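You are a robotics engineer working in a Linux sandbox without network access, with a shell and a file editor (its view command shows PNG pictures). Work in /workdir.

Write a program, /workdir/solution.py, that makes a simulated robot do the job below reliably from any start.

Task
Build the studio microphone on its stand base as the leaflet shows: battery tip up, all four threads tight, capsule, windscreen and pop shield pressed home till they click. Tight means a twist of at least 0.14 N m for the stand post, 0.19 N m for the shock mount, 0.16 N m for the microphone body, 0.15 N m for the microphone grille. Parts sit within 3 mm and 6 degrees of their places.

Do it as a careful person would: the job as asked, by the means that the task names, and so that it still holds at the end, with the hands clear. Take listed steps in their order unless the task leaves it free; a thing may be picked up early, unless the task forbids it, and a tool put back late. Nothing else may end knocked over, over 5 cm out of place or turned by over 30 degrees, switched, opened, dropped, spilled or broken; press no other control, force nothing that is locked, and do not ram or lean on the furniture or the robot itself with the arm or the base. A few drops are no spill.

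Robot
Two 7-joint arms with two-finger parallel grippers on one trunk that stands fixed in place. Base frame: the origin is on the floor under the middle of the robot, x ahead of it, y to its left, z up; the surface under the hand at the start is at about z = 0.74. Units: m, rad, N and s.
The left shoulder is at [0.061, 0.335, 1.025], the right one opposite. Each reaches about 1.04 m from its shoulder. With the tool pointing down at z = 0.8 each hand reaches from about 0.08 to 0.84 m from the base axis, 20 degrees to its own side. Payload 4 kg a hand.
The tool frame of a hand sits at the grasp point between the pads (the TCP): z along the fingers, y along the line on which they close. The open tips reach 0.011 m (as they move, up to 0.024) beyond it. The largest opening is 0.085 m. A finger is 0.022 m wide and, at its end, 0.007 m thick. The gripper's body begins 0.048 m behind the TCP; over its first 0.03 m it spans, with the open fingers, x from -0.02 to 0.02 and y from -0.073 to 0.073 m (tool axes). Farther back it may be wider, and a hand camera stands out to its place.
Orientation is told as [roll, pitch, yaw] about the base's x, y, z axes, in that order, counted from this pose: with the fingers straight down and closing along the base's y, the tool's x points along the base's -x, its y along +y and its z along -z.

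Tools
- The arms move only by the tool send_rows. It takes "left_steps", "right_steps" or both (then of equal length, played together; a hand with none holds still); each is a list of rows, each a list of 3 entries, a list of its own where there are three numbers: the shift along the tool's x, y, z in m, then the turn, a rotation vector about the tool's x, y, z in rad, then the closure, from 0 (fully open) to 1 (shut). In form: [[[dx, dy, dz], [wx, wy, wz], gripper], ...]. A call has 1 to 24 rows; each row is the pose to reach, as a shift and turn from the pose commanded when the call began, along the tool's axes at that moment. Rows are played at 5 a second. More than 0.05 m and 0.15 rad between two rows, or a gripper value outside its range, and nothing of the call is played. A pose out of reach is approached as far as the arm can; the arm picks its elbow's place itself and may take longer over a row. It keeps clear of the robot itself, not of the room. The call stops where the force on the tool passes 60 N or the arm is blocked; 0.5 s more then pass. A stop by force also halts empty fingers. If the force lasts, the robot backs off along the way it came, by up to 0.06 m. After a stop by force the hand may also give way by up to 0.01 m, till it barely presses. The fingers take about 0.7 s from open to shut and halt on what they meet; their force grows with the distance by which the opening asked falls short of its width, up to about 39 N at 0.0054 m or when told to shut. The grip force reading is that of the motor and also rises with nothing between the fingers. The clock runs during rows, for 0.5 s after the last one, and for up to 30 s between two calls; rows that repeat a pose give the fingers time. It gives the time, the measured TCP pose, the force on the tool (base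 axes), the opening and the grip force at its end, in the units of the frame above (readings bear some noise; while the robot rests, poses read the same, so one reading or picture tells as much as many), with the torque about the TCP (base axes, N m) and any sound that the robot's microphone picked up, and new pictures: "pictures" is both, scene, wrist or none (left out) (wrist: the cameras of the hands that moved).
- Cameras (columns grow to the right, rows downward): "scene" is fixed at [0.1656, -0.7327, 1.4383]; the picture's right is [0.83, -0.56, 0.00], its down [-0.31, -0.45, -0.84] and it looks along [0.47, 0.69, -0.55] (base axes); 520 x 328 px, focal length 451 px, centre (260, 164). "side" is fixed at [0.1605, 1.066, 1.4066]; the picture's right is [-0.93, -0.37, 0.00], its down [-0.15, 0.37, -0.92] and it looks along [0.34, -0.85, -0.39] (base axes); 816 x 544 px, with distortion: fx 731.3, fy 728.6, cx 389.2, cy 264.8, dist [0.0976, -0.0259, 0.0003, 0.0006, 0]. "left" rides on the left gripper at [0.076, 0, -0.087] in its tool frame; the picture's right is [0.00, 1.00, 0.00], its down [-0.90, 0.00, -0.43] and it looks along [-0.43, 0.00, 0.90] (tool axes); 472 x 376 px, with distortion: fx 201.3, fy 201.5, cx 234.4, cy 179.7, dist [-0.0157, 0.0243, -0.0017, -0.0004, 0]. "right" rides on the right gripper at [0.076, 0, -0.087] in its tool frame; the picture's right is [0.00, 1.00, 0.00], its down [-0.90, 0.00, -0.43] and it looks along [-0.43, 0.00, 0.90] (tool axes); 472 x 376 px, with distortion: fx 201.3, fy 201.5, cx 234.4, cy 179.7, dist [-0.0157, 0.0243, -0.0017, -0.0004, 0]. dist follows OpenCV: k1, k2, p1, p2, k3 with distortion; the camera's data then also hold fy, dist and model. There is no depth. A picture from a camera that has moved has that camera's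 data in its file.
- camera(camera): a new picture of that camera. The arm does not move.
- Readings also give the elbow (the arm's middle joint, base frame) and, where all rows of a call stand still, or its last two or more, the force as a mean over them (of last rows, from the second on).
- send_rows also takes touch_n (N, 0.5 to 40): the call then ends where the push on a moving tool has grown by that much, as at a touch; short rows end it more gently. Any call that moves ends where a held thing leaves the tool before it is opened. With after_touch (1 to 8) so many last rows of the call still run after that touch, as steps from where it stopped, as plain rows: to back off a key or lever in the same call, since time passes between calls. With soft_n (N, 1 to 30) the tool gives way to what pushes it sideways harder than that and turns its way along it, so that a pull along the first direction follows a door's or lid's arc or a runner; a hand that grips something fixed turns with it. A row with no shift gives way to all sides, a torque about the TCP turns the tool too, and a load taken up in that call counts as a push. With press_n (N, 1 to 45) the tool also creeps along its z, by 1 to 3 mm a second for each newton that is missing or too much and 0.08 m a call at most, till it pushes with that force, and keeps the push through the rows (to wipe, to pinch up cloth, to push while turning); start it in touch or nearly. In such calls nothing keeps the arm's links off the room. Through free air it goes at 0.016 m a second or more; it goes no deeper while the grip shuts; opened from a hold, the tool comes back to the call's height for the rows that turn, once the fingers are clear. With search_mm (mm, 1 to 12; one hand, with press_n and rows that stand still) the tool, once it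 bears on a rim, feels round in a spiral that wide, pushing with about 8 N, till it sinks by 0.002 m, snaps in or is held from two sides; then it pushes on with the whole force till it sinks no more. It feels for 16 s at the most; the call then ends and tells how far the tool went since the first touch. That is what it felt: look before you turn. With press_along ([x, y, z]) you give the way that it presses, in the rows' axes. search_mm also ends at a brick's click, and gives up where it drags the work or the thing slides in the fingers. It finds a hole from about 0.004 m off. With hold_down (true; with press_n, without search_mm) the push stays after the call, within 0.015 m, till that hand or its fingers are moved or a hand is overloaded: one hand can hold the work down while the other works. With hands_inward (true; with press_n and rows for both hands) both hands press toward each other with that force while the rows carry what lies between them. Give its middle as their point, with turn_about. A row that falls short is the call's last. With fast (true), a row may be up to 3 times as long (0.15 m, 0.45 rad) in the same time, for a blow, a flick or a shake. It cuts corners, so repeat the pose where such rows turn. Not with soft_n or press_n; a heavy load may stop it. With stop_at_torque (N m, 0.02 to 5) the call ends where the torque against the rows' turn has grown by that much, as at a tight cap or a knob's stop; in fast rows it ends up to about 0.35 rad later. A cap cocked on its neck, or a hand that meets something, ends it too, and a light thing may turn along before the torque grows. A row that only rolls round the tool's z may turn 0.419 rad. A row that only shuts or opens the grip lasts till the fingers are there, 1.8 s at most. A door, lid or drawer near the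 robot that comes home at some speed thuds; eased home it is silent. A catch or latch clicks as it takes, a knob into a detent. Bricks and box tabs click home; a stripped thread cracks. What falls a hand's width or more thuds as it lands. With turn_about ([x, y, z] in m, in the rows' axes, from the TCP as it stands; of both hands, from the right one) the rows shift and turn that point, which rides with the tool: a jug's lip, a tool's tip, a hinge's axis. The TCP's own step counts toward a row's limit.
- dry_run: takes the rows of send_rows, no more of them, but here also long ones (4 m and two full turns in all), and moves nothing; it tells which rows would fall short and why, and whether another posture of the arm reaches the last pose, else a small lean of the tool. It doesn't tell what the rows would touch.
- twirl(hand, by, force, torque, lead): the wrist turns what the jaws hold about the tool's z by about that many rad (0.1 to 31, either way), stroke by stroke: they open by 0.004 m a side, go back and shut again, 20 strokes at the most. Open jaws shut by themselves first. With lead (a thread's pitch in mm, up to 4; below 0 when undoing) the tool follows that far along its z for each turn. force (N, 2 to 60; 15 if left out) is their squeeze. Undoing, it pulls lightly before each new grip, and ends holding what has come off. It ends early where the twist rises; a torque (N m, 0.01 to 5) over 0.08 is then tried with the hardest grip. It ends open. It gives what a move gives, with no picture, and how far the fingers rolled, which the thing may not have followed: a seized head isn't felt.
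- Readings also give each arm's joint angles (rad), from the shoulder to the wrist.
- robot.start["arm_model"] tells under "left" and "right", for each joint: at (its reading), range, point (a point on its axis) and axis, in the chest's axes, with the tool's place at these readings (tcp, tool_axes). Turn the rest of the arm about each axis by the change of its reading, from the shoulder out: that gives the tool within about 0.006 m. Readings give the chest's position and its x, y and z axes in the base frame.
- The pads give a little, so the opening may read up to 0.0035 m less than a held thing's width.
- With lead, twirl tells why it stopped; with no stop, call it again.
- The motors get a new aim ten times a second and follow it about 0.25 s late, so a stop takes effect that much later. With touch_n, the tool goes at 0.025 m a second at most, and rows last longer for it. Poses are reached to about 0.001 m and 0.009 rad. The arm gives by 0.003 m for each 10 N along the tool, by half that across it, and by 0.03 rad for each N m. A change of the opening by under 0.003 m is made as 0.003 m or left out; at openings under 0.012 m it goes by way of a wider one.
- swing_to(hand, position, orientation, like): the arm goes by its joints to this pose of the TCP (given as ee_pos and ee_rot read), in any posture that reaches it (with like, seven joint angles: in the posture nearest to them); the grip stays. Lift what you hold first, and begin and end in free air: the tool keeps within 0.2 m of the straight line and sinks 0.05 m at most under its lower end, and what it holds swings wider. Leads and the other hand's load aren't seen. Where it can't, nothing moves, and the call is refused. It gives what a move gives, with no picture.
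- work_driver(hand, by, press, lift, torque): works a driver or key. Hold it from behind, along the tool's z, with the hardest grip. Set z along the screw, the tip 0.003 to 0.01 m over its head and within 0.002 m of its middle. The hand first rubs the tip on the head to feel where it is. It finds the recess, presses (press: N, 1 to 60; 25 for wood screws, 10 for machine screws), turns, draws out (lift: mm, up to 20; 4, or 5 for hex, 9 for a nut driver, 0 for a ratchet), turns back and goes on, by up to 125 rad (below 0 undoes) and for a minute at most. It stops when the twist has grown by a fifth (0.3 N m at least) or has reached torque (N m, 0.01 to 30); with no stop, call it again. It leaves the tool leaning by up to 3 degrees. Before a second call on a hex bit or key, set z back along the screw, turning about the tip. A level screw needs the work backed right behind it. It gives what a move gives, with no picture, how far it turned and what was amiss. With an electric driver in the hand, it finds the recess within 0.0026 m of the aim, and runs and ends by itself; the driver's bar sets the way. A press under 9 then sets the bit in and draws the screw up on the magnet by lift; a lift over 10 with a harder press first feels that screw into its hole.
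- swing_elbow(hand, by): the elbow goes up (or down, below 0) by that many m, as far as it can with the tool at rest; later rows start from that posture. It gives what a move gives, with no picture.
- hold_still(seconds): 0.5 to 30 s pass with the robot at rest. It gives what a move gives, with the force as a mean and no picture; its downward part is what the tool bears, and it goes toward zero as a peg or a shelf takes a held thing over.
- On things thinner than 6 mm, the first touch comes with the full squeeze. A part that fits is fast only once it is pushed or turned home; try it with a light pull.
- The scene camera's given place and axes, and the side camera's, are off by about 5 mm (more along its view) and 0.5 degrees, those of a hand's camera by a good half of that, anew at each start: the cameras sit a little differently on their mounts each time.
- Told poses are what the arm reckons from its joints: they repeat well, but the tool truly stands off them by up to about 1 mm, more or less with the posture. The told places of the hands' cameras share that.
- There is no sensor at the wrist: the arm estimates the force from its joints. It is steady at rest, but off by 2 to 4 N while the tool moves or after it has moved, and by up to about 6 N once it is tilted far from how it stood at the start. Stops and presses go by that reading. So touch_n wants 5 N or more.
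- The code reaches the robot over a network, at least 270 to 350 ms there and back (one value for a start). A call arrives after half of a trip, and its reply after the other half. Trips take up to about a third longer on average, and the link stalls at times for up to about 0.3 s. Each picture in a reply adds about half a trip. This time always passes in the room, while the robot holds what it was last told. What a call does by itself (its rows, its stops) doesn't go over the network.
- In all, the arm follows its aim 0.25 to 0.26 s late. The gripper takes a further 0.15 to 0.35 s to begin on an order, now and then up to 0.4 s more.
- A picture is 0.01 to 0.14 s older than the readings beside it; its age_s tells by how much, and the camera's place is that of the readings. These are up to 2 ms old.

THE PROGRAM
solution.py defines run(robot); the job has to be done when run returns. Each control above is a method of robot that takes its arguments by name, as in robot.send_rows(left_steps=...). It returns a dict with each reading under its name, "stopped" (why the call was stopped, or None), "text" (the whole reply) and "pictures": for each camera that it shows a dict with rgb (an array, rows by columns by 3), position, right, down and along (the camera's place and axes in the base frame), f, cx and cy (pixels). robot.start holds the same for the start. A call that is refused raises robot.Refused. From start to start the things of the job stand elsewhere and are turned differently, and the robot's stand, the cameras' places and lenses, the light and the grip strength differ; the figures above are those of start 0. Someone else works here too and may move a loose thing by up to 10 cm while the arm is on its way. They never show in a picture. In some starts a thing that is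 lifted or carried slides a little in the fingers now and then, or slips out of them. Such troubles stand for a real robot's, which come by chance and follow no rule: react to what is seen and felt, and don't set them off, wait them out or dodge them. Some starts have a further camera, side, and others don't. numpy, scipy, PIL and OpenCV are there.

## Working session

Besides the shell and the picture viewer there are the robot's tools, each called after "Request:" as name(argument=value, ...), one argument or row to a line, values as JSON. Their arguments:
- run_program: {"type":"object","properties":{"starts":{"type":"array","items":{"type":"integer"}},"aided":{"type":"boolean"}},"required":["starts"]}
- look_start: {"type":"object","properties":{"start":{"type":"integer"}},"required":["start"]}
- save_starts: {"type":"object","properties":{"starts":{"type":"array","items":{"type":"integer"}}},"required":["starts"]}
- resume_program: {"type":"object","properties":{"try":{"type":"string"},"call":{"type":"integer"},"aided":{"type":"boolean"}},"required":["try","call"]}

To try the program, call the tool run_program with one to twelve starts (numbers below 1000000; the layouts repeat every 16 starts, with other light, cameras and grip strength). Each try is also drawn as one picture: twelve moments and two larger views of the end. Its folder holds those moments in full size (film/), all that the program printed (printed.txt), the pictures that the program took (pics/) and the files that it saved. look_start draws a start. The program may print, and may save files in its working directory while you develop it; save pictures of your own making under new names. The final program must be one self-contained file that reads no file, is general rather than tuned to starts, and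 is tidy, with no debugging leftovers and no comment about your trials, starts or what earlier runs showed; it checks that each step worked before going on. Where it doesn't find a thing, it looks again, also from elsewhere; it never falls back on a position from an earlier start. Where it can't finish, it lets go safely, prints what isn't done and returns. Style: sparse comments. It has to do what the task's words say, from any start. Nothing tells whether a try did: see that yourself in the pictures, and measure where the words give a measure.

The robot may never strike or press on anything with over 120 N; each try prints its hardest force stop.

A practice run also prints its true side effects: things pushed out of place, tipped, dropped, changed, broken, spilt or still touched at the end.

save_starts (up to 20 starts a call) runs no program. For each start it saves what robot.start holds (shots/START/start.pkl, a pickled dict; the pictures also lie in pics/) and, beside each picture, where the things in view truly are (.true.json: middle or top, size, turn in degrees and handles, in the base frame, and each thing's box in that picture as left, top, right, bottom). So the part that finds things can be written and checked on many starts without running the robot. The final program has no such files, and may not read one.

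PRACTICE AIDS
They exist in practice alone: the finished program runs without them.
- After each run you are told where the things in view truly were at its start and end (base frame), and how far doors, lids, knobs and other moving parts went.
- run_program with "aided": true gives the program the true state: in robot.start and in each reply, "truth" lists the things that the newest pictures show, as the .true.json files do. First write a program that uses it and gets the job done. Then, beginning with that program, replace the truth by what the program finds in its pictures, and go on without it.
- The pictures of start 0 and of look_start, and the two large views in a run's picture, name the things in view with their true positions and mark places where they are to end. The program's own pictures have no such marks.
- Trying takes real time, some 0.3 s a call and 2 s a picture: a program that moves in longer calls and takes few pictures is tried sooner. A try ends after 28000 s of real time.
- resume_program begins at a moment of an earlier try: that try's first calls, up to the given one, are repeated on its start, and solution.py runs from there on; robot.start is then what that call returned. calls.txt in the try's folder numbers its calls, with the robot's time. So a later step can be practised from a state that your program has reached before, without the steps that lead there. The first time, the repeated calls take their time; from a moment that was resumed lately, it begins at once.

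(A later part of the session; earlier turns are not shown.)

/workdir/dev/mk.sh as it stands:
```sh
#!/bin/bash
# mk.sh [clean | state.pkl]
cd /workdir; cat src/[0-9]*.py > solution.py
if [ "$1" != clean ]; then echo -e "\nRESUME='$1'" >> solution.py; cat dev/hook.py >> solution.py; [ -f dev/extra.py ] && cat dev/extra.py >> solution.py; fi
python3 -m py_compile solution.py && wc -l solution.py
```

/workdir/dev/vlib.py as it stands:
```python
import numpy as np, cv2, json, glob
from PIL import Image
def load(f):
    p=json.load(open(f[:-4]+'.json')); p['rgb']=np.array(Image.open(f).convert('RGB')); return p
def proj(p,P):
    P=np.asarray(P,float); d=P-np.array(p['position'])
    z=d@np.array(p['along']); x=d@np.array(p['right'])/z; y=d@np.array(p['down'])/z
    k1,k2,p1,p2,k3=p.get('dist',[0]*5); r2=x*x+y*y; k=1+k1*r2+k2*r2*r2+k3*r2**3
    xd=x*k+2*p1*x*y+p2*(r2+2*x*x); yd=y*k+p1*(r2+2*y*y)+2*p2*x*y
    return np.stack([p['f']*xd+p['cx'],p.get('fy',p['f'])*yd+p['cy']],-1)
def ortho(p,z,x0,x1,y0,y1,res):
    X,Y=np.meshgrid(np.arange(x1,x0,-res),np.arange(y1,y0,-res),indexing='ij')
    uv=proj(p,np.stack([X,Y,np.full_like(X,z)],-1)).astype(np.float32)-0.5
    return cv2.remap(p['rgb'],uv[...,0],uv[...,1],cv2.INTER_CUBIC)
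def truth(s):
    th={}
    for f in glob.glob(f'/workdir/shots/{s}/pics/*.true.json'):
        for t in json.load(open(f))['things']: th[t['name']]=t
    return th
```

```bash
cd /workdir && cat src/7_job.py
```

```text
# ---------------------------------------------------------------- the job

# Two rounds of looks for each hand: x, y toward its own side, pitch, and yaw toward its own side.
SURVEYS = (((0.45, 0.26, 0, 15), (0.47, 0.02, 0, 0), (0.62, 0.08, -12, 0), (0.62, 0.30, -12, 20)),
           ((0.62, 0.45, -5, 40), (0.44, 0.40, 16, 40), (0.44, 0.12, 20, 10), (0.54, 0.12, 0, 90)))
SURVEY_HEIGHT = 1.02
SEARCH_ORDER = ("pop shield", "base", "windscreen", "shock mount", "body", "grille", "capsule",
                "battery", "post")
FLAT = [0.006, 0.006, 0, 0, 0, 0.1]
TIGHT, CLEAR = 0.32, SAG + 0.015
SLOT_GUESSES = np.array([(0, 0, 0), (0.004, 0, 0), (-0.004, 0, 0)])
PROBES = sorted(grid(*[np.arange(-3, 4) * 0.0017] * 2, [0]), key=norm)[:29]


class Job:
    def __init__(self, robot):
        self.robot, self.scene = robot, Scene()
        self.arms = {hand: Arm(robot, hand) for hand in SIDES}

    # ------------------------------------------------------------ moving

    def travel(self, arm, p, R):
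        for other in self.arms.values():
            if other is not arm:
                self.park(other)
        self.drive(arm, p, R)

    def drive(self, arm, p, R):
        arm.mend_posture()
        for _ in range(4):
            if not arm.play(*plan_route(self.scene, arm, p, R)) and LOAD_SHIFTED not in arm.stopped:
                raise Trouble(f"the {arm.hand} arm was stopped on its way: {arm.stopped}")
            arm.mend_posture()
            if norm(p - arm.p) < 0.012 and norm(R - arm.R).max() < 0.05:
                return
        raise Trouble(f"the {arm.hand} arm did not get there")

    def park(self, arm):
        p = np.array([0.54, 0.6 * arm.side, 1.1])
        if norm(p - arm.p) > 0.03:
            self.drive(arm, p, turn(UP * 1.3 * arm.side) @ TOOL_DOWN)

    # ------------------------------------------------------------ seeing

    def look(self, arm):
        reply = self.robot.camera(camera=arm.hand)
        arm.listen(reply)
        view = View(reply["pictures"][arm.hand], arm.correction, arm.gap)
        if self.scene.mat:
            view.classify(self.scene.mat)
        return view

    def look_around(self, poses):
        views = []
        for arm in self.arms.values():
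            for x, y, pitch, yaw in poses:
                R = Rotation.from_euler("yz", [pitch, yaw * arm.side], degrees=True).as_matrix()
                with suppress(NoWay):
                    self.travel(arm, np.array([x, y * arm.side, SURVEY_HEIGHT]), R @ TOOL_DOWN)
                    views.append(self.look(arm))
        return views

    def lost(self):
        parts = self.scene.parts
        return [parts[name] for name in SEARCH_ORDER if name in parts and parts[name].p is None]

    def survey(self):
        """Look over the desk for the parts whose places are not known."""
        scene, views = self.scene, []
        for poses, least in zip(SURVEYS, (2.5 * SURE, SURE)):
            if not self.lost():
                return
            views += self.look_around(poses)
            if not scene.mat:
                scene.find_mat(views)
                for view in views:
                    view.classify(scene.mat)
            for part in self.lost():
                part.p, part.R = Fit(scene, part, views).find(least)
            if scene.mat.clutter is None and not self.lost():
                scene.map_clutter(views)

    def review(self, views, target):
        """Bring the target up to date, dropping views that the newest one does not bear out."""
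        scene = self.scene
        if target.name == "pop shield":
            holder = scene.holder
            holder.p, _ = Fit(scene, holder, views).adjust(holder.p, holder.R, [0.004, 0.004, 0, 0, 0, 0])
        pose, newest = Fit(scene, target, views).find(), Fit(scene, target, views[-1:])
        if len(views) > 1 and (pose[0] is None or newest.quality(*pose) < 2 * SURE):
            del views[:-1]
            pose = newest.find()
        target.p, target.R = pose

    def review_neighbours(self, views, target, around):
        """Bring the parts near a place up to date; those that have gone are lost."""
        for part in self.scene.things(target):
            if part.grip and part.round and norm(part.middle - around) < 0.2:
                fit = Fit(self.scene, part, views)
                if fit.in_sight():
                    pose = fit.adjust(part.p, part.R, FLAT, part.middle)
                    quality = fit.quality(*pose)
                    found = fit.find() if quality < SURE else pose
                    part.p, part.R = pose if found[0] is None and quality > 0 else found

    def calibrate(self, arm):
        """Find how the camera sits on its mount from how the base seems to move between views."""
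        base, views = self.scene.base, []
        for roll, height, x, y in ((-2.1, 0.2, 0, 0), (-2.1, 0.1, 0, 0.06), (0, 0.1, -0.06, 0),
                                   (0, 0.2, 0, 0), (2.1, 0.2, 0, 0), (2.1, 0.1, 0, -0.06)):
            R = arm.upright(base.p, roll)
            self.travel(arm, base.p + R @ [x, y, -height], R)
            views.append(self.look(arm))
        prior = np.eye(6, 8) / np.array([0.003, 0.003, 0.004, 0.006, 0.006, 0.006])[:, None]
        for _ in range(3):
            rows, misses = [prior], [-prior[:, :6] @ arm.correction]
            for view in views:
                fit = Fit(self.scene, base, [view])
                p, base.R = fit.adjust(base.p, base.R, [0.006, 0.006, 0.006, 0, 0, 0.1])
                if fit.quality(p, base.R) < 2 * SURE or norm(p - base.p) > 0.025:
                    base.p = None
                    raise Trouble("the base is not where it was")
                ray = p + DISC_TOP * UP - view.p
                weight = (np.eye(3) - 0.8 * np.outer(unit(ray), unit(ray))) / 0.0002
                rows.append(weight @ np.c_[-view.R, -np.cross(view.R.T, ray).T, np.eye(3, 2)])
                misses.append(weight @ (p - base.p))
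            change = np.linalg.lstsq(np.concatenate(rows), np.concatenate(misses), rcond=None)[0]
            arm.correction = arm.correction + change[:6]
            base.p = base.p + [*change[6:], 0]
            for view in views:
                view.aim(arm.correction)
        arm.calibrated = True

    def locate_base(self, arm):
        """Place the base by two views from opposite sides, whose errors cancel."""
        base, views = self.scene.base, []
        rolls = [arm.upright(base.p, roll) for roll in (-np.pi / 2, np.pi / 2)]
        for R in sorted(rolls, key=lambda R: norm(R - arm.R).sum()):
            self.travel(arm, base.p + UP * (base.length + 0.06), R)
            views.append(self.look(arm))
        fit = Fit(self.scene, base, views)
        pose = fit.adjust(base.p, base.R, FLAT)
        if fit.quality(*pose) < 2 * SURE or base.moved_by(*pose) > 0.008:
            base.p, base.R = fit.find()
            raise Trouble("the base is not where it was")
        base.p, base.R = pose

    def check_hold(self, arm):
        """Before a part goes in: see that the base has stayed. The grip hardly feels the soft
        windscreen, so that is looked for as well."""
        part, base, views = arm.load.part, self.scene.base, [self.look(arm)]
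        fit = Fit(self.scene, base, views)
        pose = fit.adjust(base.p, base.R, FLAT)
        if fit.quality(*pose) < SURE or base.moved_by(*pose) > 0.006:
            pose = fit.find()
            if pose[0] is not None:
                base.p, base.R = pose
            raise Trouble("the base is not where it was")
        if arm.load.soft:
            fit = Fit(self.scene, part, views)
            if fit.quality(*fit.adjust(part.p, part.R, [0.001, 0.001, 0.004, 0, 0, 0])) < SURE:
                arm.load = part.p = None
                raise Slipped("the windscreen slipped out of the fingers")

    # ------------------------------------------------------------ handling

    def approach(self, part, failed):
        """Bring a hand before the part, with a grasp planned on looks from nearby and from there."""
        views, searches = [], 0
        for _ in range(14):
            if part.p is None or (self.lost() and searches < 2):
                searches += 1
                self.survey()
            if part.p is None:
                raise Trouble(f"the {part.name} was not found")
            grasp = plan_grasp(self.scene, self.arms, part, failed)
            if grasp is None:
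                part.p = None
                raise Trouble(f"the {part.name} is out of the hands' reach")
            arm = grasp.arm
            there = norm(grasp.before - arm.p) < 0.03 and norm(grasp.R - arm.R).max() < 0.4
            try:
                self.travel(arm, *((grasp.before, grasp.R) if views else plan_side_view(self.scene, grasp)))
            except NoWay:
                failed.append(grasp)
                continue
            if there and len(views) == 2:
                return grasp
            views = views[-1:] + [self.look(arm)]
            self.review(views, part)
            if searches < 2:
                self.review_neighbours(views, part, grasp.p)
            if part.p is None:
                views = []
        raise Trouble(f"the {part.name} could not be made out")

    def close_on(self, grasp):
        arm = grasp.arm
        arm.grip(grasp.width - FOAM_SQUEEZE if grasp.soft else 0)
        if not grasp.holds():
            raise Trouble(f"the fingers did not close on the {grasp.part.name}")

    def reach(self, grasp, p, R):
        """Put the open fingers round the part."""
        arm = grasp.arm
        arm.grip(grasp.opening)
        arm.settle_at(p - STAND_OFF * R[:, 2], R)
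        arm.move(p, R, 0.005, touch_n=10)
        if norm(p - arm.p) > 0.004:
            raise Trouble(f"the hand met something near the {grasp.part.name}")

    def is_there(self, grasp):
        """With the open fingers in place: whether the part is still between them."""
        part = grasp.part
        fit = Fit(self.scene, part, [self.look(grasp.arm)])
        p, R = fit.adjust(part.p, part.R, [0.006, 0.006, 0, 0, 0, 0])
        return fit.area(p, R) < 500 or (fit.quality(p, R) > SURE / 2 and norm(p - part.p) < 0.012)

    def pick(self, grasp):
        arm, part = grasp.arm, grasp.part
        self.reach(grasp, grasp.p, grasp.R)
        if not self.is_there(grasp):
            raise Trouble(f"the {part.name} is no longer where it was")
        self.close_on(grasp)
        if grasp.use == FIT and part.round:
            arm.grip(grasp.width + 0.008)
            arm.move(grasp.p, rolled(grasp.R, np.pi / 2))
            self.close_on(grasp)
            part.p, part.R = np.r_[arm.p[:2], part.p[2]], np.eye(3)
        grasp.fix(arm.p, arm.R)
        arm.load = grasp
        if not arm.move(arm.p + 0.03 * UP, stride=0.01):
            raise Trouble(f"the {part.name} did not come up")

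    def let_go(self, arm, opening):
        """Open the fingers and draw them back."""
        arm.load = None
        arm.grip(min(opening, WIDEST))
        arm.move(arm.p - STAND_OFF * arm.R[:, 2])
        arm.grip(WIDEST)

    def set_down(self, grasp):
        arm, part = grasp.arm, grasp.part
        place = plan_place(self.scene, self.arms, grasp)
        if place is None:
            raise Trouble(f"there is no room for the {part.name}")
        p, R = grasp.holding(*place)
        self.travel(arm, p + 0.025 * UP, R)
        arm.move(p - 0.009 * UP, R, 0.003, touch_n=14 if part is self.scene.base else 5)
        part.p, part.R = place
        if grasp.use == STAND:
            part.stood.append(part.p)
        self.let_go(arm, grasp.width + 0.02)

    def put_anywhere(self, arm):
        """Lower the load straight down till it bears, and let go."""
        part = arm.load.part
        arm.move(arm.p - (arm.p[2] - DESK) * UP, stride=0.005, touch_n=6)
        arm.load = part.p = None

    def empty_hands(self):
        """After a step that went wrong: set down what is held, and draw the hands back."""
        for arm in self.arms.values():
            if arm.load:
                self.attempt(self.set_down, arm.load)
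            if arm.load:
                self.attempt(self.put_anywhere, arm)
            if arm.closure > 0:
                self.attempt(self.let_go, arm, arm.gap + 0.012)

    def fetch(self, part):
        """Take the part in the grasp that fits it, standing it up first if need be; the base is
        only set down in its working place."""
        failed = []
        for _ in range(10):
            grasp = self.approach(part, failed)
            try:
                self.pick(grasp)
                if grasp.use == FIT:
                    return grasp
                self.set_down(grasp)
                failed.clear()
                if part is self.scene.base:
                    return grasp
            except Trouble as trouble:
                print(trouble)
                failed.append(grasp)
                self.empty_hands()
        raise Trouble(f"the {part.name} could not be taken")

    # ------------------------------------------------------------ fitting

    def probe(self, arm, p, R, over, inside):
        """Lower the load till the tool is about at p, trying nearby if it lands on a rim. A load
        that has slid in the fingers stops early even in its hole, so depths are also compared."""
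        self.travel(arm, p + UP * (over + CLEAR), R)
        offsets, heights = list(PROBES), []
        while offsets and len(heights) < 2 * len(PROBES):
            offset = offsets.pop(0)
            arm.settle_at(np.r_[p[:2], arm.p[2]] + offset, R)
            bears = not arm.move(p + offset - 0.004 * UP, R, 0.002, touch_n=5)
            if arm.p[2] - p[2] > inside:
                bears = not arm.move(p + offset - 0.004 * UP, R, 0.002, touch_n=5)
            height = arm.p[2] - p[2]
            if self.popped() or not (bears or arm.load.soft):
                break
            if height < inside or (heights and height < heights[-1][0] - 0.003):
                return
            if heights and height > heights[-1][0] + 0.003:
                offsets.insert(0, heights[-1][1])
            heights.append((height, offset))
            arm.move(arm.p + (inside + 0.005) * UP, R)
        arm.move(np.r_[arm.p[:2], p[2] + over + CLEAR], R, 0.004)
        raise Trouble(f"the {arm.load.part.name} did not go in")

    def feel_in(self, arm, p, R, over):
        """Lower the pop shield till the tool is about at p, and let the tool feel for the slot
        if the tang lands on its rim. False if it does not sink near there."""
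        self.travel(arm, p + UP * (over + CLEAR), R)
        arm.settle_at(p + UP * (over + CLEAR), R)
        arm.move(p - 0.004 * UP, R, 0.002, touch_n=5)
        landed = arm.p[2]
        if landed - p[2] > SEATS["pop shield"].inside:
            arm.press(9, 0.4, search_mm=6)
        return norm(arm.p[:2] - p[:2]) < 0.0075 and arm.p[2] < max(p[2] + over - 0.005, landed - 0.01)

    def present(self, grasp, over):
        """Bring the part near its seat; returns the tool's pose that will seat it."""
        arm, part = grasp.arm, grasp.part
        p, R = grasp.holding(*self.scene.seat(part))
        if part.round:
            Rs = rolled(grasp.R, np.linspace(-np.pi, np.pi, 13))
            strain = arm.solve(np.tile(p, (13, 1)), Rs)[1]
            R = frame(-UP, Rs[np.argmin(strain + 0.1 * norm(Rs - grasp.R).max(axis=1))][:, 0])
        self.travel(arm, p + UP * (over + CLEAR) + 0.05 * self.scene.base.R[:, 0], R)
        self.check_hold(arm)
        arm.heard = arm.heard.replace("snap", "")
        return p, R

    def popped(self):
        """Whether a catch has been heard to let go."""
        return any("pop" in arm.heard for arm in self.arms.values())

    def screw(self, arm, part):
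        """Turn the part till it is tight; False if it never gets so."""
        for _ in range(3):
            arm.read(self.robot.twirl(hand=arm.hand, by=4 * np.pi, force=15, torque=TIGHT,
                                      lead=SEATS[part.name].pitch))
            if arm.stopped:
                break
        return "twist" in arm.stopped

    def push_home(self, arm, part):
        """Feel for the part's top with the fingertips, and press on it if it has yet to click.
        Returns how far the top then is above its place."""
        seat, R = SEATS[part.name], frame(-UP, arm.R[:, 0])
        top = self.scene.base.p + UP * (seat.bottom + part.length + tip_reach(seat.feeler))
        arm.grip(seat.feeler)
        arm.move(np.r_[top[:2], arm.p[2]], R)
        for share in (0.7, 1, 0):
            arm.move(top - 0.007 * UP, R, 0.004, touch_n=6)
            excess = arm.p[2] - top[2]
            if not share * seat.push or "snap" in arm.heard or not -0.005 < excess < 0.012:
                break
            arm.press(share * seat.push, 2)
            arm.move(arm.p + 0.01 * UP, R)
        arm.move(top + 0.04 * UP, R)
        arm.grip(WIDEST)
        return excess

    def take_off(self, grasp):
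        """Lift a part that sits badly off its seat again."""
        arm, part, pitch = grasp.arm, grasp.part, SEATS[grasp.part.name].pitch
        if pitch:
            arm.read(self.robot.twirl(hand=arm.hand, by=-8 * np.pi, force=30, lead=-pitch))
        self.close_on(grasp)
        if arm.move(arm.p + 0.06 * UP, stride=0.004, touch_n=9):
            arm.load = grasp
            grasp.follow()

    def fit(self, grasp):
        """Put a round part on the microphone, and screw or press it home."""
        arm, part, scene, seat = grasp.arm, grasp.part, self.scene, SEATS[grasp.part.name]
        over, grasp.opening = scene.base.length - seat.bottom, grasp.width + 0.016
        p, R = self.present(grasp, over)
        try:
            self.probe(arm, p, R, over, seat.inside)
        except Slipped as slip:
            print(slip)
        held, arm.load = bool(arm.load), None
        part.p, part.R = scene.seat(part)
        for _ in range(3):
            tight = held and seat.pitch and self.screw(arm, part)
            self.let_go(arm, grasp.width + 0.008)
            excess = self.push_home(arm, part)
            if excess < -0.005:
                part.p = None
                raise Trouble(f"the {part.name} did not stay on")
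            if excess < 0.002 and (tight or not seat.pitch) and ("snap" in arm.heard or not seat.push):
                return
            print(f"the {part.name} is not home yet")
            self.reach(grasp, p + excess * UP, R)
            self.close_on(grasp)
            held = True
        self.take_off(grasp)
        raise Trouble(f"the {part.name} would not go home")

    def plug_in(self, grasp):
        """Put the pop shield's tang in its socket, and press till it clicks."""
        arm, part, seat = grasp.arm, grasp.part, SEATS[grasp.part.name]
        over = seat.joint - seat.bottom
        p, R = self.present(grasp, over)
        with suppress(Slipped):
            for offset in SLOT_GUESSES @ self.scene.base.R.T:
                if self.feel_in(arm, p + offset, R, over):
                    arm.press(seat.push, 2)
                if "snap" in arm.heard:
                    break
                arm.move(np.r_[arm.p[:2], p[2] + over + CLEAR], R, 0.004, touch_n=12)
        if "snap" not in arm.heard:
            raise Trouble("the pop shield did not click home")
        part.p, part.R = self.scene.seat(part)
        self.let_go(arm, grasp.width + 0.012)

    def advance(self):
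        """Do the next step."""
        scene, base = self.scene, self.scene.base
        if self.popped() and self.remaining()[0] == "grille":
            print("the capsule has come off")
            scene.lose_last()
        for arm in self.arms.values():
            arm.heard = ""
        self.survey()
        if base not in scene.fitted or base.p is None or not scene.stands(base):
            self.fetch(base)
            scene.fitted += [base] * (base not in scene.fitted)
        for arm in self.arms.values():
            if not arm.calibrated:
                self.calibrate(arm)
        self.locate_base(self.arms[FITTER])
        part = scene.parts[self.remaining()[0]]
        (self.fit if part.round else self.plug_in)(self.fetch(part))
        scene.join(part)

    def remaining(self):
        done = [part.name for part in self.scene.fitted]
        return [name for name in SEATS if name not in done]

    def attempt(self, action, *arguments):
        """False if the action failed in any way; the hands can then still be emptied."""
        try:
            action(*arguments)
        except Exception as trouble:
            print(trouble)
            return False
        return True


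def run(robot):
    job, setbacks = Job(robot), 0
    while job.remaining() and setbacks < 6:
        if job.attempt(job.advance):
            setbacks = 0
        else:
            setbacks += 1
            job.empty_hands()
    for arm in job.arms.values():
        job.attempt(job.park, arm)
    if job.remaining():
        print("Not fitted:", ", ".join(job.remaining()))
```

```bash
cd /workdir && cat dev/mock.py dev/hook.py dev/ed.py dev/t2.py
```

```text
"""kinematic mock: python3 dev/mock.py first last [slip_prob] [n_moved] ; ideal label pictures"""
from sl import *
import copy, traceback, builtins, os
class Refused(Exception): pass
def mat_of(s):
    f=f'/workdir/dev/mat{s}.pkl'
    if not os.path.exists(f): m=REALMAT(views(s)); pickle.dump((m.p,m.R),open(f,'wb'))
    m=object.__new__(REALMAT); m.p,m.R=pickle.load(open(f,'rb')); m.leaflet_normal=np.array([-np.cos(LEAFLET_LEAN),0,np.sin(LEAFLET_LEAN)]); return m
REALMAT=S.Mat
class Mock:
    Refused=Refused
    def __init__(s,seed,slip=0,moved=0):
        s.rng=np.random.default_rng(seed); L=seed%16; s.slip=slip; s.notes=[]; s.n=0
        s.start=pickle.load(open(f'/workdir/shots/{L}/start.pkl','rb')); mat=mat_of(L); S.Mat=lambda v:mat
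        s.sc=sc=Scene(); sc.find_mat(None); s.arms={h:Arm(s,h) for h in SIDES}; s.held={}; s.snapped=set()
        for n,(p,R) in pickle.load(open(f'/workdir/dev/fit{L}.pkl','rb')).items(): sc.parts[n].p,sc.parts[n].R=p,R
        sh=sc.parts['pop shield']; sh.p,sh.R=sc.holder.p,sc.holder.R
        for t in sc.parts.values():
            if t is not sh: s.rest(t)
        for n in s.rng.choice([n for n in SHAPES if n!='pop shield'],moved,replace=False): s.throw(sc.parts[n],.1,False)
    def note(s,*a):
        t=' '.join(map(str,a))
        if not s.notes or s.notes[-1].split(':',1)[1][:13]!=t[:13]: s.notes.append('%d:%s'%(s.n,t))
    def rest(s,t):
        R=t.R; m=t.middle
        if t.round: R=frame(R[:,2],UP+[.01,.003,0])
        st=R[:,np.abs(R[2]).argmax()]; R=turn(swing(st*np.sign(st[2]),UP))@R
        t.R=R; t.p=Fit(s.sc,t,[]).settle(m-R[:,2]*t.length/2,R) if 0 else Fit.settle(types.SimpleNamespace(thing=t,scene=s.sc),m-R[:,2]*t.length/2,R)
    def throw(s,t,far,tumble):
        m0,R0=t.middle,t.R
        for k in range(400):
            R=R0
            if tumble and t.name!='base': R=frame(heading(s.rng.uniform(0,7)),-UP) if s.rng.random()<.75 or not t.round else [np.eye(3),TOOL_DOWN][s.rng.integers(2)]
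            t.R=R; t.p=m0+heading(s.rng.uniform(0,7))*far*(1+k/100)*s.rng.random()**.5-R[:,2]*t.length/2; s.rest(t)
            sk=placed(t.skin,t.p,t.R); loc=s.sc.mat.local(sk)
            if s.sc.clearance(np.pad(sk,((0,0),(0,1))),t)>.001 and loc[:,0].min()>DESK_EDGE and np.abs(loc[:,1]).max()<.4 and (np.ptp(s.sc.height(sk,t))==0): return
    def reply(s,stopped=None,text=''):
        o={'stopped':stopped,'text':text}
        for h,a in s.arms.items():
            o.update({h+'_ee_pos':a.p,h+'_ee_rot':Rotation.from_matrix(a.R@TOOL_DOWN).as_euler('xyz'),h+'_joint angles':a.q,h+'_finger_gap':a.gap,h+'_ft_force':np.zeros(3),h+'_ft_torque':np.zeros(3)})
        return o
    def at_seat(s,t):
        if t.name=='base' or s.sc.base not in s.sc.fitted: return None
        for p in [s.sc.seat(t)[0]]+[s.sc.holder.p]*(not t.round):
            if norm((t.p-p)[:2])<.004 and t.axis[2]>.99: return t.p[2]-p[2]
    def bump(s,a):
        t=s.held.get(a.hand,[None])[0]; sp=placed_spheres(hand_spheres(a.gap),a.p,a.R); out=[('hand-desk',s.sc.headroom(sp)),('hand-wall',(s.sc.from_walls(sp[:,:3])-sp[:,3]).min()+.004)]
        out+=[('hand-'+o.name,(o.distance(sp[:,:3])-sp[:,3]).min()) for o in s.sc.things(t)]
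        if t:
            sk=placed(t.skin,t.p,t.R); d=s.at_seat(t); out+=[(t.name+'-desk',(sk[:,2]-s.sc.mat.height(sk)).min()+.0003)]
            out+=[('seat',d)] if d is not None else [(t.name+'-'+o.name,o.distance(sk).min()) for o in s.sc.things(t)]
        return min(out,key=lambda o:o[1])
    def goto(s,a,p,R):
        a.p,a.R=p,R
        if a.hand in s.held: t,o,A=s.held[a.hand]; t.p,t.R=p+R@o,R@A
    def release(s,a):
        t=s.held.pop(a.hand)[0]; d=s.at_seat(t)
        if d is not None and d<.01:
            if t.round or norm(t.p-s.sc.holder.p)>.02: t.p,t.R=s.sc.seat(t); s.sc.join(t)
            else: t.p,t.R=s.sc.holder.p,s.sc.holder.R
        else:
            z=t.middle[2]; s.rest(t)
            if z-t.middle[2]>.012: s.note('dropped',t.name); s.throw(t,.05,True)
            if t.name=='base' and t not in s.sc.fitted: s.sc.fitted.append(t)
    def fingers(s,a,want):
        if want>a.gap+1e-4:
            if a.hand in s.held: s.release(a)
        elif a.hand in s.held: return
        elif want<a.gap-1e-3:
            for t in s.sc.parts.values():
                for w in(.05,None):
                    w=w or np.ptp(y); loc=grid(np.linspace(-.011,.011,5),np.arange(-a.gap/2,a.gap/2,.0005),tip_reach(w)-np.array([0,.004,.01,.02,.03])); y=loc[t.distance(placed(loc,a.p,a.R))<0,1]
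                    if len(y)<2: break
                if len(y)>1 and np.ptp(y)>want:
                    t.p=t.p+-a.R[:,1]*(y.max()+y.min())/2; s.held[a.hand]=t,(t.p-a.p)@a.R,a.R.T@t.R; a.gap=np.ptp(y); return
        a.gap=want
    def send_rows(s,touch_n=None,press_n=None,search_mm=None,press_along=None,**kw):
        s.n+=1; (k,rows),=kw.items(); a=s.arms[k[:-6]]; p0,R0=a.p,a.R; assert 0<len(rows)<=24; ls,lt=np.zeros(3),np.eye(3); stop=None; text=''
        if press_n:
            t=s.held.get(a.hand,[None])[0]
            if search_mm and t:
                for p in(s.sc.seat(t)[0],s.sc.holder.p):
                    if norm((p-t.p)[:2])<.006: s.goto(a,a.p+p-t.p,a.R)
            return s.reply(None,'heard: snap'*(press_n>12))
        for sh,tu,g in rows:
            if norm(np.array(sh)-ls)>.05 or Rotation.from_matrix(lt.T@turn(tu)).magnitude()>.15: raise Refused('row too long')
            ls,lt=np.array(sh),turn(tu); p,R=p0+R0@sh,R0@turn(tu); s.fingers(a,WIDEST*(1-g)); pa=a.p; d0=s.bump(a)[1] if touch_n else 0
            for f in np.linspace(0,1,int(norm(p-pa)/.001)+2)[1:] if touch_n else [1]:
                s.goto(a,pa+f*(p-pa),R); w,d=s.bump(a)
                if touch_n and d<min(0,d0)-.0003: stop='touch'; break
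                if d<-.003: s.note('HIT',w,'%.0f'%(d*1e3),'in','>'.join(f.name for f in traceback.extract_stack() if f.filename.endswith('_sol.py') and f.name not in('run','attempt','advance','play','drive')))
            if stop: break
            if a.hand in s.held and not touch_n and s.rng.random()<s.slip*norm(p-pa):
                t=s.held.pop(a.hand)[0]; s.throw(t,.08,True); a.gap=0; stop='left the tool'; break
        q,st=a.solve(a.p[None],a.R[None]); a.q=q[0]
        if st[0]>1.7: s.note('STRAIN %.1f'%st[0])
        return s.reply(stop,text)
    def twirl(s,hand,**kw):
        s.n+=1; a=s.arms[hand]; s.fingers(a,min(a.gap+.02,WIDEST)); return s.reply('twist')
    def swing_to(s,hand,like,**kw): s.arms[hand].q=np.array(like); return s.reply()
    def swing_elbow(s,hand,by): a=s.arms[hand]; a.q=a.solve(a.p[None],a.R[None])[0][0]; return s.reply()
    def camera(s,camera):
        s.n+=1; a=s.arms[camera]; C=a.R@frame(CAMERA_ALONG,[0,1,0]); pic=dict(position=a.p+a.R@CAMERA_PLACE,right=C[:,0],down=C[:,1],along=C[:,2],f=201.3,cx=234.4,cy=179.7,rgb=np.zeros((376,472,3),np.uint8),truth=copy.deepcopy([(t.pieces,t.p,t.R) for t in s.sc.things()],{id(t.pieces):t.pieces for t in s.sc.things()}))
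        return {'pictures':{camera:pic},'text':''}
_vi=View.__init__
def vinit(v,pic,c,gap): _vi(v,pic,c,gap); v.truth=pic.get('truth')
def classify(v,mat):
    pix=grid(np.arange(v.size[1]),np.arange(v.size[0]))[:,::-1]; v.ground=mat.backdrop(v.p,np.c_[(pix-v.centre)/v.focal,np.ones(len(pix))]@v.R.T).reshape(v.seen.shape)
    lab=v.ground.copy(); keep=v.p,v.R; v.p,v.R=v.told_p,v.told_R
    for pieces,p,R in sorted(v.truth,key=lambda t:-norm(t[1]-v.p)):
        (w,l),=v.paint(Thing('',pieces),p[None],R[None]); lab[w][l>0]=l[l>0]-1
    v.p,v.R=keep; T=np.eye(MIRROR+1)*.6+.01; T[np.ix_(METALS,METALS)]+=.05; T[[GREY,BLACK],[BLACK,GREY]]=.25; T[[WOOD,TEAL],MIRROR]=.45; T[[*METALS,GREY,BLACK,MESH],MIRROR]=.25; T[MIRROR,[WOOD,TEAL,STEEL]]=.2; T[[STEEL,MESH],[MESH,STEEL]]=.2
    v.odds=np.log(T+.02).astype(np.float32)[lab]
View.__init__=vinit; View.classify=classify
def only_shield(r,j):
    T=r.sc; b=T.base; b.p=T.mat.p+T.mat.R@[-.125,r.rng.choice([-.04,-.04,-.1,.04]),0]; b.p[2]=DESK; b.R=turn(UP*(SOCKET_HEADING-r.rng.uniform(0,.45))); T.fitted.append(b)
    for n in list(SEATS)[:-1]: T.join(T.parts[n])
    sh=T.parts['pop shield']; f=r.rng.random(); sh.p=sh.p*f+(1-f)*T.seat(sh)[0]; r.throw(sh,.12,True)
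    j.scene=copy.deepcopy(T); j.scene.parts['pop shield'].p=None
    for a in j.arms.values(): a.calibrated=True
def one(seed,slip=0,moved=0):
    cv2.setNumThreads(1); t0=time.process_time(); r=Mock(seed,slip,moved); S.print=lambda *a:r.note('EXC',traceback.format_exc()[-300:]) if isinstance(a[0],Exception) and not isinstance(a[0],Trouble) else r.note(*[str(x).replace('the ','').replace(' out of fingers','') for x in a])
    class J(Job):
        def __init__(j,robot): Job.__init__(j,robot); r.job=j; os.environ.get('SHIELD') and only_shield(r,j)
    S.Job=J
    try: S.run(r)
    except Exception: r.note(traceback.format_exc()[-400:])
    ok=len(r.sc.fitted)==9
    S.Mat=REALMAT
    if not ok: pickle.dump((r.sc,r.job.scene),open(f'/tmp/mock{seed}.pkl','wb'))
    return '%d %s %dc %.0fs %s'%(seed,'ok' if ok else 'FAIL',r.n,time.process_time()-t0,'; '.join(r.notes)[:500])
if __name__=='__main__':
    import multiprocessing as mp, functools
    a=[float(x) for x in sys.argv[1:]]+[0,0]
    with mp.Pool(2,maxtasksperchild=1) as P:
        for l in P.imap(functools.partial(one,slip=a[2],moved=int(a[3])),range(int(a[0]),int(a[1])+1)): print(l,flush=True)


# ================= dev hooks
import pickle, time, traceback, os
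FULL={'base':'stand base','post':'stand post','shock mount':'shock mount','body':'microphone body','battery':'microphone battery','capsule':'microphone capsule','grille':'microphone grille','windscreen':'foam windscreen','pop shield':'pop shield'}
LOG=open('log.txt','a'); TRUTH={}; ST={'n':0,'t':0}
_print=print
def log(*a):
    with np.printoptions(precision=3,suppress=True,linewidth=200): _print('%3d %4.0f'%(ST['n'],ST['t']),*a,file=LOG,flush=True)
def print(*a):
    log('PRINT',*a); _print(*[str(x)[:150] for x in a])
    if isinstance(a[0],Exception) and not isinstance(a[0],Trouble): log('TRACE',traceback.format_exc())
def mm(v): return '('+' '.join('%.1f'%(x*1e3) for x in np.ravel(v))+')'
class Spy:
    def __init__(s,r): s.r=r; s.start=r.start; s.Refused=r.Refused
    def __getattr__(s,name):
        def call(**kw):
            ST['n']+=1; o=getattr(s.r,name)(**kw); ST['t']=o.get('time_s',ST['t'])
            if name=='camera':
                TRUTH.clear()
                for t in o.get('truth') or []: TRUTH[t['name']]=t
                ST['truth']=dict(TRUTH)
            extra=[l[:130].replace('; the commanded pose is now the measured one','') for l in o['text'].split('\n') if not l.startswith(('left_','right_','chest','time_s','stops so far')) and 'joints allow' not in l and 'as much as was asked' not in l]
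            if name=='twirl': log('    twirl %.1f'%o['fingers rolled'],o['stopped'],o.get('right_ft_torque'),[l for l in extra if l.startswith('heard')])
            elif extra and name not in('camera','swing_elbow'): log('   ',name,extra)
            return o
        return call
def err(part,p=None,R=None):
    t=TRUTH.get(FULL[part.name]); p=part.p if p is None else p; R=part.R if R is None else R
    if p is None: return 'LOST'+(' true %s tilt %d'%(t['centre'],t['tilt']) if t else '')
    L=.036 if part.name=='base' else part.length; m=p+R[:,2]*L/2; tilt=np.degrees(angle_between(R[:,2],UP))
    s='at %s tilt %.0f'%(mm(m),tilt)
    if t:
        s+=' err %s dtilt %.0f'%(mm(m-t['centre']),tilt-t['tilt'])
        if part.name=='base': s+=' dyaw %.1f'%((np.degrees(np.arctan2(R[1,0],R[0,0]))-t['yaw']+90+180)%360-180)
    return s
def after(cls,name,fn):
    old=getattr(cls,name)
    def new(s,*a,**k):
        r=old(s,*a,**k); fn(s,r,*a,**k); return r
    setattr(cls,name,new)
def before(cls,name,fn):
    old=getattr(cls,name)
    def new(s,*a,**k):
        fn(s,*a,**k); return old(s,*a,**k)
    setattr(cls,name,new)
def _read(s,reply): s.force=np.array(reply[s.hand+'_ft_force']); s.torque=np.array(reply[s.hand+'_ft_torque'])
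before(Arm,'read',_read)
def _look(s,v,arm):
    pickle.dump(dict(n=ST['n'],hand=arm.hand,gap=arm.gap,corr=arm.correction,truth=ST.get('truth'),mat=s.scene.mat and (s.scene.mat.p,s.scene.mat.R),parts={n:(t.p,t.R) for n,t in s.scene.parts.items()},load=arm.load and arm.load.part.name),open('looks.pkl','ab'))
after(Job,'look',_look)
before(Job,'look_around',lambda s,*a,**k:log('survey for:',[n for n,t in s.scene.parts.items() if t.p is None]))
def _rev(s,r,v,t):
    q=Fit(s.scene,t,v).quality(t.p,t.R) if t.p is not None else 0
    log('review',len(v),t.name,err(t),'q %.1f'%q,[n for n,o in s.scene.parts.items() if o.p is None and o is not t] or '')
after(Job,'review',_rev)
after(Job,'calibrate',lambda s,r,a:log('calib',a.hand,mm(a.correction),err(s.scene.base)))
after(Job,'locate_base',lambda s,r,*a,**k:log('tower',err(s.scene.base)))
def _there(s,g):
    part=g.part; v=s.look(g.arm); fit=Fit(s.scene,part,[v]); p,R=fit.adjust(part.p,part.R,[.006,.006,0,0,0,0])
    log('there',fit.area(p,R),'q %.2f'%fit.quality(p,R),'d %.1f'%(norm(p-part.p)*1e3)); s.look=lambda arm:v
    try: return _is(s,g)
    finally: del s.look
_is=Job.is_there; Job.is_there=_there
after(Job,'check_hold',lambda s,r,a:log('hold',err(a.load.part).split('err')[-1]))
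after(Job,'feel_in',lambda s,r,a,p,*k:log('feel_in',r,mm((a.p-p)@s.scene.base.R)))
after(Job,'push_home',lambda s,r,*a:log('felt',mm(r)))
before(Job,'pick',lambda s,g:log('pick',g.part.name,g.arm.hand[0],'FSLX'[g.use],'a%.0f lean %.0f m%.0f w%.0f'%(np.degrees(angle_between(-g.R[:,2],g.part.axis)),np.degrees(angle_between(-g.R[:,2],UP)),(g.opening-g.width)*500,g.width*1e3)))
after(Job,'close_on',lambda s,r,g:(abs(g.arm.gap-g.width)>.0012 or norm(g.arm.force)>6) and log('    gap %.1f F'%(g.arm.gap*1e3),g.arm.force))
def _drive(s,r,arm,p,R):
    q=arm.solve(arm.p[None],arm.R[None])[0][0]
    if abs(q[6]-arm.q[6])>.5: log('    posture',arm.hand,arm.q,'model',q)
after(Job,'drive',_drive)
def _move(s,r,p,R=None,stride=0,**k):
    if 'touch_n' in k and not r: log('    touch at %+.1f F'%((s.p-p)[2]*1e3),s.force)
after(Arm,'move',_move)
after(Arm,'press',lambda s,r,f,*a,**k:log('    press',f,mm(s.p),s.force))
after(Job,'set_down',lambda s,r,g:log('set',g.part.name,mm(g.part.p)))
def _save(s):
    st=dict(scene=s.scene,arms={h:{k:v for k,v in vars(a).items() if k!='robot'} for h,a in s.arms.items()})
    class P(pickle.Pickler):
        def reducer_override(p,o):
            if type(o).__name__ in('Scene','Thing','Piece','Mat'): return (str,(type(o).__name__,)) if False else (dict,((('__cls',type(o).__name__),),),None,None,iter(vars(o).items()))
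            return NotImplemented
    P(open('state%03d.pkl'%ST['n'],'wb')).dump(st); log('== step',s.remaining()[0])
before(Job,'advance',_save)
def _revive(o,memo):
    if isinstance(o,dict) and '__cls' in o:
        if id(o) not in memo:
            memo[id(o)]=x=object.__new__(globals()[o['__cls']])
            for k,v in o.items():
                if k!='__cls': setattr(x,k,_revive(v,memo))
        return memo[id(o)]
    if isinstance(o,dict): return {k:_revive(v,memo) for k,v in o.items()}
    if isinstance(o,list): return [_revive(v,memo) for v in o]
    return o
_run=run
def run(robot):
    t0=time.time(); robot=Spy(robot)
    try:
        if RESUME:
            raw=pickle.load(open(RESUME,'rb')); st=_revive(raw,{}); ST['n']=int(RESUME[-7:-4])
            def init(s,r):
                s.robot=r; s.scene=st['scene']; s.arms={}
                for n,t in s.scene.parts.items():
                    t.shape(t.pieces); t.stood=getattr(t,'stood',[])
                    if n!='base': t.grip=GRIPS[n]; t.shape(SHAPES[n])
                for h in SIDES: s.arms[h]=a=object.__new__(Arm); vars(a).update(st['arms'][h]); a.robot=r; a.calibrated=a.correction.any()
            Job.__init__=init
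        _run(robot)
    except Exception:
        log(traceback.format_exc()); _print(traceback.format_exc()[-600:])
    log('end real %.0f cpu %.0f'%(time.time()-t0,time.process_time()))
import os; os.chdir('/workdir')
def sub(f,a,b):
    f=[g for g in __import__('glob').glob(f'/workdir/src/{f}*.py')][0] if isinstance(f,int) else f
    s=open(f).read(); assert s.count(a)==1,(f,s.count(a),a); open(f,'w').write(s.replace(a,b,1))
def between(n,a,b,new):
    f=__import__('glob').glob(f'/workdir/src/{n}*.py')[0]; s=open(f).read(); i=s.index(a); j=s.index(b,i) if b else len(s)
    open(f,'w').write(s[:i]+new+s[j:])
from sl import *
ORDER=['pop shield','base','windscreen','shock mount','body','grille','capsule','battery','post']
def survey(s,V=None):
    V=V or views(s); sc=Scene(); sc.find_mat(V); Q={}
    for v in V: v.classify(sc.mat)
    for n in ORDER:
        t=sc.parts[n]; f=Fit(sc,t,V); t.p,t.R=f.find()
        if t.p is None: t.p,t.R=f.search()
        Q[n]=f.quality(t.p,t.R)
    return sc,V,Q
def job(s):
    cv2.setNumThreads(1)
    t0=time.time(); sc,V,Q=survey(s); T=vlib.truth(s); o=[]
    for n in ORDER:
        t=sc.parts[n]; tr=T[FULL[n]]; e=(t.middle-tr['centre'])*1e3; tilt=np.degrees(angle_between(t.axis,UP))
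        o.append('%4.0f%s%4.0f %.1f'%(norm(e),'*' if norm(e)>5 or abs(tilt-tr['tilt'])>10 else ' ',tilt-tr['tilt'],Q[n]))
    pickle.dump({n:(t.p,t.R) for n,t in sc.parts.items()},open(f'dev/fit{s}.pkl','wb'))
    return '%2d %2.0fs '%(s,time.time()-t0)+'|'.join(o)
if __name__=='__main__':
    import multiprocessing as mp
    print('       '+'|'.join('%13s'%n for n in ORDER))
    with mp.Pool(2) as P:
        for l in P.imap(job,[int(a) for a in sys.argv[1:]] or range(16)): print(l,flush=True)
```

```bash
cd /workdir && export OMP_NUM_THREADS=1 OPENBLAS_NUM_THREADS=1 && sed -i 's/frame(CAMERA_ALONG,\[0,1,0\])/CAMERA_AXES/' dev/mock.py && grep -n "CAMERA_ALONG" -r dev/*.py src; dev/mk.sh && cat dev/sl.py && time python3 dev/t2.py
```

```text
dev/_sol.py:257:CAMERA_PLACE, CAMERA_ALONG = np.array([0.076, 0.0, -0.087]), unit(np.array([-0.43, 0.0, 0.903]))
dev/_sol.py:336:        self.p, self.R = CAMERA_PLACE, frame(CAMERA_ALONG, [0, 1, 0])
1793 solution.py
"""loads the src parts as one module"""
import glob,types,sys
sys.path.insert(0,'/workdir/dev')
src=''.join(open(f).read() for f in sorted(glob.glob('/workdir/src/[0-9]*.py')))
if open('/workdir/dev/_sol.py').read()!=src: open('/workdir/dev/_sol.py','w').write(src)
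from _sol import *
import _sol as S
import vlib, json, pickle, time
from PIL import Image
FULL={'base':'stand base','post':'stand post','shock mount':'shock mount','body':'microphone body','battery':'microphone battery','capsule':'microphone capsule','grille':'microphone grille','windscreen':'foam windscreen','pop shield':'pop shield'}
def picfiles(d): return [f for f in sorted(glob.glob(f'{d}/pics/*.png')) if '/000' not in f and ('left' in f or 'right' in f)]
def mkview(f,gap=.085,c=np.zeros(6)):
    p=vlib.load(f); v=View(p,c,gap); v.file=f
    K=np.array([[v.focal[0],0,v.centre[0]],[0,v.focal[1],v.centre[1]],[0,0,1]]); v.rgb=cv2.undistort(p['rgb'],K,np.array(p['dist'])); return v
def views(s): return [mkview(f) for f in picfiles(f'/workdir/surv/{s}')]
PAL=np.array([(255,0,255),(200,160,100),(70,120,120),(230,230,200),(90,90,90),(0,0,0),(120,0,0),(170,190,255),(200,200,60),(255,200,0),(255,255,255),(0,160,0),(130,100,200),(255,80,0),(0,255,255)],np.uint8)
def crop(v,t,p=None,R=None,sc=4,w=40,lines=True):
    p=t.p if p is None else p; R=t.R if R is None else R
    c=v.project(p+R[:,2]*t.length/2); M=np.array([[sc,0,sc*(w-c[0])],[0,sc,sc*(w-c[1])]],float)
    im=cv2.warpAffine(v.rgb,M,(2*w*sc,2*w*sc),flags=cv2.INTER_CUBIC)
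    uv=(v.project(placed(t.corners,p,R))-c+w)*sc
    for i in range(len(t.pieces)*lines):
        cv2.polylines(im,[cv2.convexHull(np.clip(uv[t.cuts[i]:t.cuts[i+1]]*16,-1e5,1e5).astype(np.int32))],True,(0,255,255),1,cv2.LINE_AA,4)
    return im
def sheet(ims,cols,out='/tmp/m.png'):
    h=max(i.shape[0] for i in ims);w=max(i.shape[1] for i in ims); W=np.zeros((h*((len(ims)+cols-1)//cols),w*cols,3),np.uint8)
    for k,i in enumerate(ims): W[k//cols*h:k//cols*h+i.shape[0],k%cols*w:k%cols*w+i.shape[1]]=i
    Image.fromarray(W).save(out)
def looks(run):
    d=glob.glob(f'/workdir/runs/{run}*')[0] if '/' not in run else run; out={}; f=open(d+'/looks.pkl','rb')
    while True:
        try: l=pickle.load(f)
        except EOFError: break
        out[l['n']]=l
    F=sorted(picfiles(d),key=lambda f:int(f.split('/')[-1].split('_')[0]))[-len(out):]
    for l,f in zip(out.values(),F): l['file']=f; assert l['hand'] in f
    return out
def scene_of(l):
    sc=Scene(); m=object.__new__(Mat); m.p,m.R=l['mat']; m.leaflet_normal=np.array([-np.cos(LEAFLET_LEAN),0,np.sin(LEAFLET_LEAN)]); sc.mat=m
    for name,(place,pieces) in FIXTURES.items():
        f=Thing(name,pieces); f.p,f.R=m.p+m.R@place,m.R; sc.fixtures.append(f); sc.holder=f
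    for n in SHAPES:
        if n in l['parts']: sc.parts[n].p,sc.parts[n].R=l['parts'][n]
        else: sc.join(sc.parts[n])
    if l['n']>60: sc.fitted.append(sc.base)
    return sc
def view_of(l,sc=None,c=None):
    v=mkview(l['file'],l['gap'],l['corr'] if c is None else c)
    if sc: v.classify(sc.mat)
    return v
def cls(v):
    im=PAL[v.odds[...,:-1].argmax(2)]; im[~v.seen]//=3; return im
def outline(v,things,im=None):
    im=(v.rgb if im is None else im).copy()
    for t in things:
        uv=v.project(placed(t.corners,t.p,t.R))
        for i in range(len(t.pieces)): cv2.polylines(im,[cv2.convexHull(np.clip(uv[t.cuts[i]:t.cuts[i+1]]*16,-1e5,1e5).astype(np.int32))],True,(0,255,255),1,cv2.LINE_AA,4)
    return im
def state(run,n=-1):
    d=glob.glob(f'/workdir/runs/{run}')[0]; f=sorted(glob.glob(d+'/state*.pkl'))[n] if n<0 else d+'/state%03d.pkl'%n
    def rv(o,memo):
        if isinstance(o,dict) and '__cls' in o:
            if id(o) not in memo:
                memo[id(o)]=x=object.__new__(getattr(S,o['__cls']))
                for k,v in o.items():
                    if k!='__cls': setattr(x,k,rv(v,memo))
            return memo[id(o)]
        if isinstance(o,dict): return {k:rv(v,memo) for k,v in o.items()}
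        if isinstance(o,list): return [rv(v,memo) for v in o]
        return o
    raw=pickle.load(open(f,'rb')); st=rv(raw,{}); arms={}
    for h in SIDES: arms[h]=a=object.__new__(Arm); vars(a).update(st['arms'][h])
    for t in st['scene'].parts.values(): t.stood=getattr(t,'stood',[])
    return st['scene'],arms
def topview(sc,out='/tmp/m.png',hands=()):
    im=np.full((700,1000,3),230,np.uint8); P=lambda p:np.int32(np.c_[500-p[...,1].ravel()*1000,900-p[...,0].ravel()*1000])
    cv2.polylines(im,[P(placed(np.array([[0,-.275,0],[0,.275,0],[.4,.275,0],[.4,-.275,0.]]),sc.mat.p,sc.mat.R))],True,(0,120,120))
    cv2.polylines(im,[P(placed(np.array([[.25,-.215,0],[.25,.215,0]]),sc.mat.p,sc.mat.R))],True,(0,0,0))
    for t in sc.things():
        c=placed(t.corners,t.p,t.R)
        for i in range(len(t.pieces)): cv2.polylines(im,[cv2.convexHull(P(c[t.cuts[i]:t.cuts[i+1]]))],True,(200,0,0))
    for sp in hands:
        for s,c in zip(sp,P(sp[:,:3])): cv2.circle(im,tuple(c),int(s[3]*1000)+1,(0,0,255))
    Image.fromarray(im).save(out)
          pop shield|         base|   windscreen|  shock mount|         body|       grille|      capsule|      battery|         post
 0 13s    3   -0 2.4|   1   -2 3.1|   2    0 3.1|   1    0 2.7|   2   -1 2.3|   4   -1 2.7|   3    0 2.2|   0    0 2.4|   2    0 2.0
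 1 12s    2    1 2.2|   5   -1 3.0|   3    0 2.9|   5*   2 2.2|   5*  -1 2.1|   3    1 2.4|   4    0 1.7|   3    0 1.3|   5    0 1.7
 2 13s    2   -1 1.6|   3    0 3.2|   4   -2 3.1|   2    2 2.3|   2   -1 1.9|   3    1 2.8|   3   -0 2.2|   2    0 1.9|   4    0 1.6
 3 13s    2    0 2.2|   2    1 3.1|   2    0 3.0|   2    6 2.0|   2   -1 2.0|   2   -1 2.7|   1   -0 1.8|   2    0 2.3|   2   -0 2.0
 4 15s    2   -0 2.2|   4    2 3.2|   2    0 2.8|   3    6 2.7|   4   -1 2.3|   1    1 2.6|   3   -0 1.9|   2    0 2.3|   3    0 1.7
 5 16s    1   -2 2.4|   2    0 3.4|   4    0 3.2|   3    1 2.3|   4   -1 2.1|   1    0 2.0|   0   -0 1.8|   2    0 1.9|   9* -13 1.2
 6 16s    2    0 1.9|   2    0 3.3|   2    0 2.9|   3    0 2.8|   4    4 2.5|   4    1 2.6|   4    3 1.9|   1    0 2.4|   4    0 2.0
 7 15s    4   -1 1.9|   7*  -3 3.1|   8*   0 3.1|   1    0 1.8|   6*  -1 2.3|   8*  -1 2.7|   5    0 1.3|   6*   0 2.1|   6*   0 2.5
 8 16s    3   -0 2.7|   5    2 3.2|   6*   0 3.1|   3    0 2.3|   5*  -1 2.5|   3    1 3.0|   5    0 2.0|   4    0 1.8|   5   -0 2.5
 9 15s    5    0 2.3|   3    0 3.5|   1    0 3.0|   4    0 2.2|   6*  -1 2.4|   4    2 2.5|   2    0 2.3|   3    0 2.4|   3    8 1.7
10 12s    4   -1 2.5|   1    0 3.5|   1    0 3.3|   3    0 2.4|   2   -1 2.4|   1   -6 2.2|   3   -0 2.1|   1    0 1.6|   2    5 2.2
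11 12s    3   -2 2.2|   1    0 2.8|   1    0 2.5|   3    0 2.1|   1   -1 2.0|   1    1 2.6|   5   -1 1.4|   4    0 1.0|   3    0 1.1
12 12s    3   -1 2.7|   3    0 3.3|   4    0 3.0|   3    0 2.6|   2   -1 2.4|   3    1 2.8|   3   -0 2.3|   3    0 2.6|   3   -0 2.1
13 13s    1   -1 2.5|   3   -3 3.0|   2    0 3.2|   1    0 2.4|   1   -1 2.7|   1    0 2.8|   0    0 2.2|   2    0 0.8|   1   -0 2.0
14 13s    4   -1 2.4|   3    0 3.2|   4    0 2.6|   4    2 1.9|   2   -1 2.9|   5    1 2.7|   6* -11 1.7| 192*  95 0.1|   3   -0 2.1
15 13s    4   -1 2.4|   6*   0 3.3|   5*  -1 3.1|   5*   0 2.6|   6*  -1 2.1|   4    0 2.2|   5  -10 2.3|   7*   0 0.8|   4   -0 1.2
real	1m51.873s
user	3m31.386s
sys	0m6.499s
```

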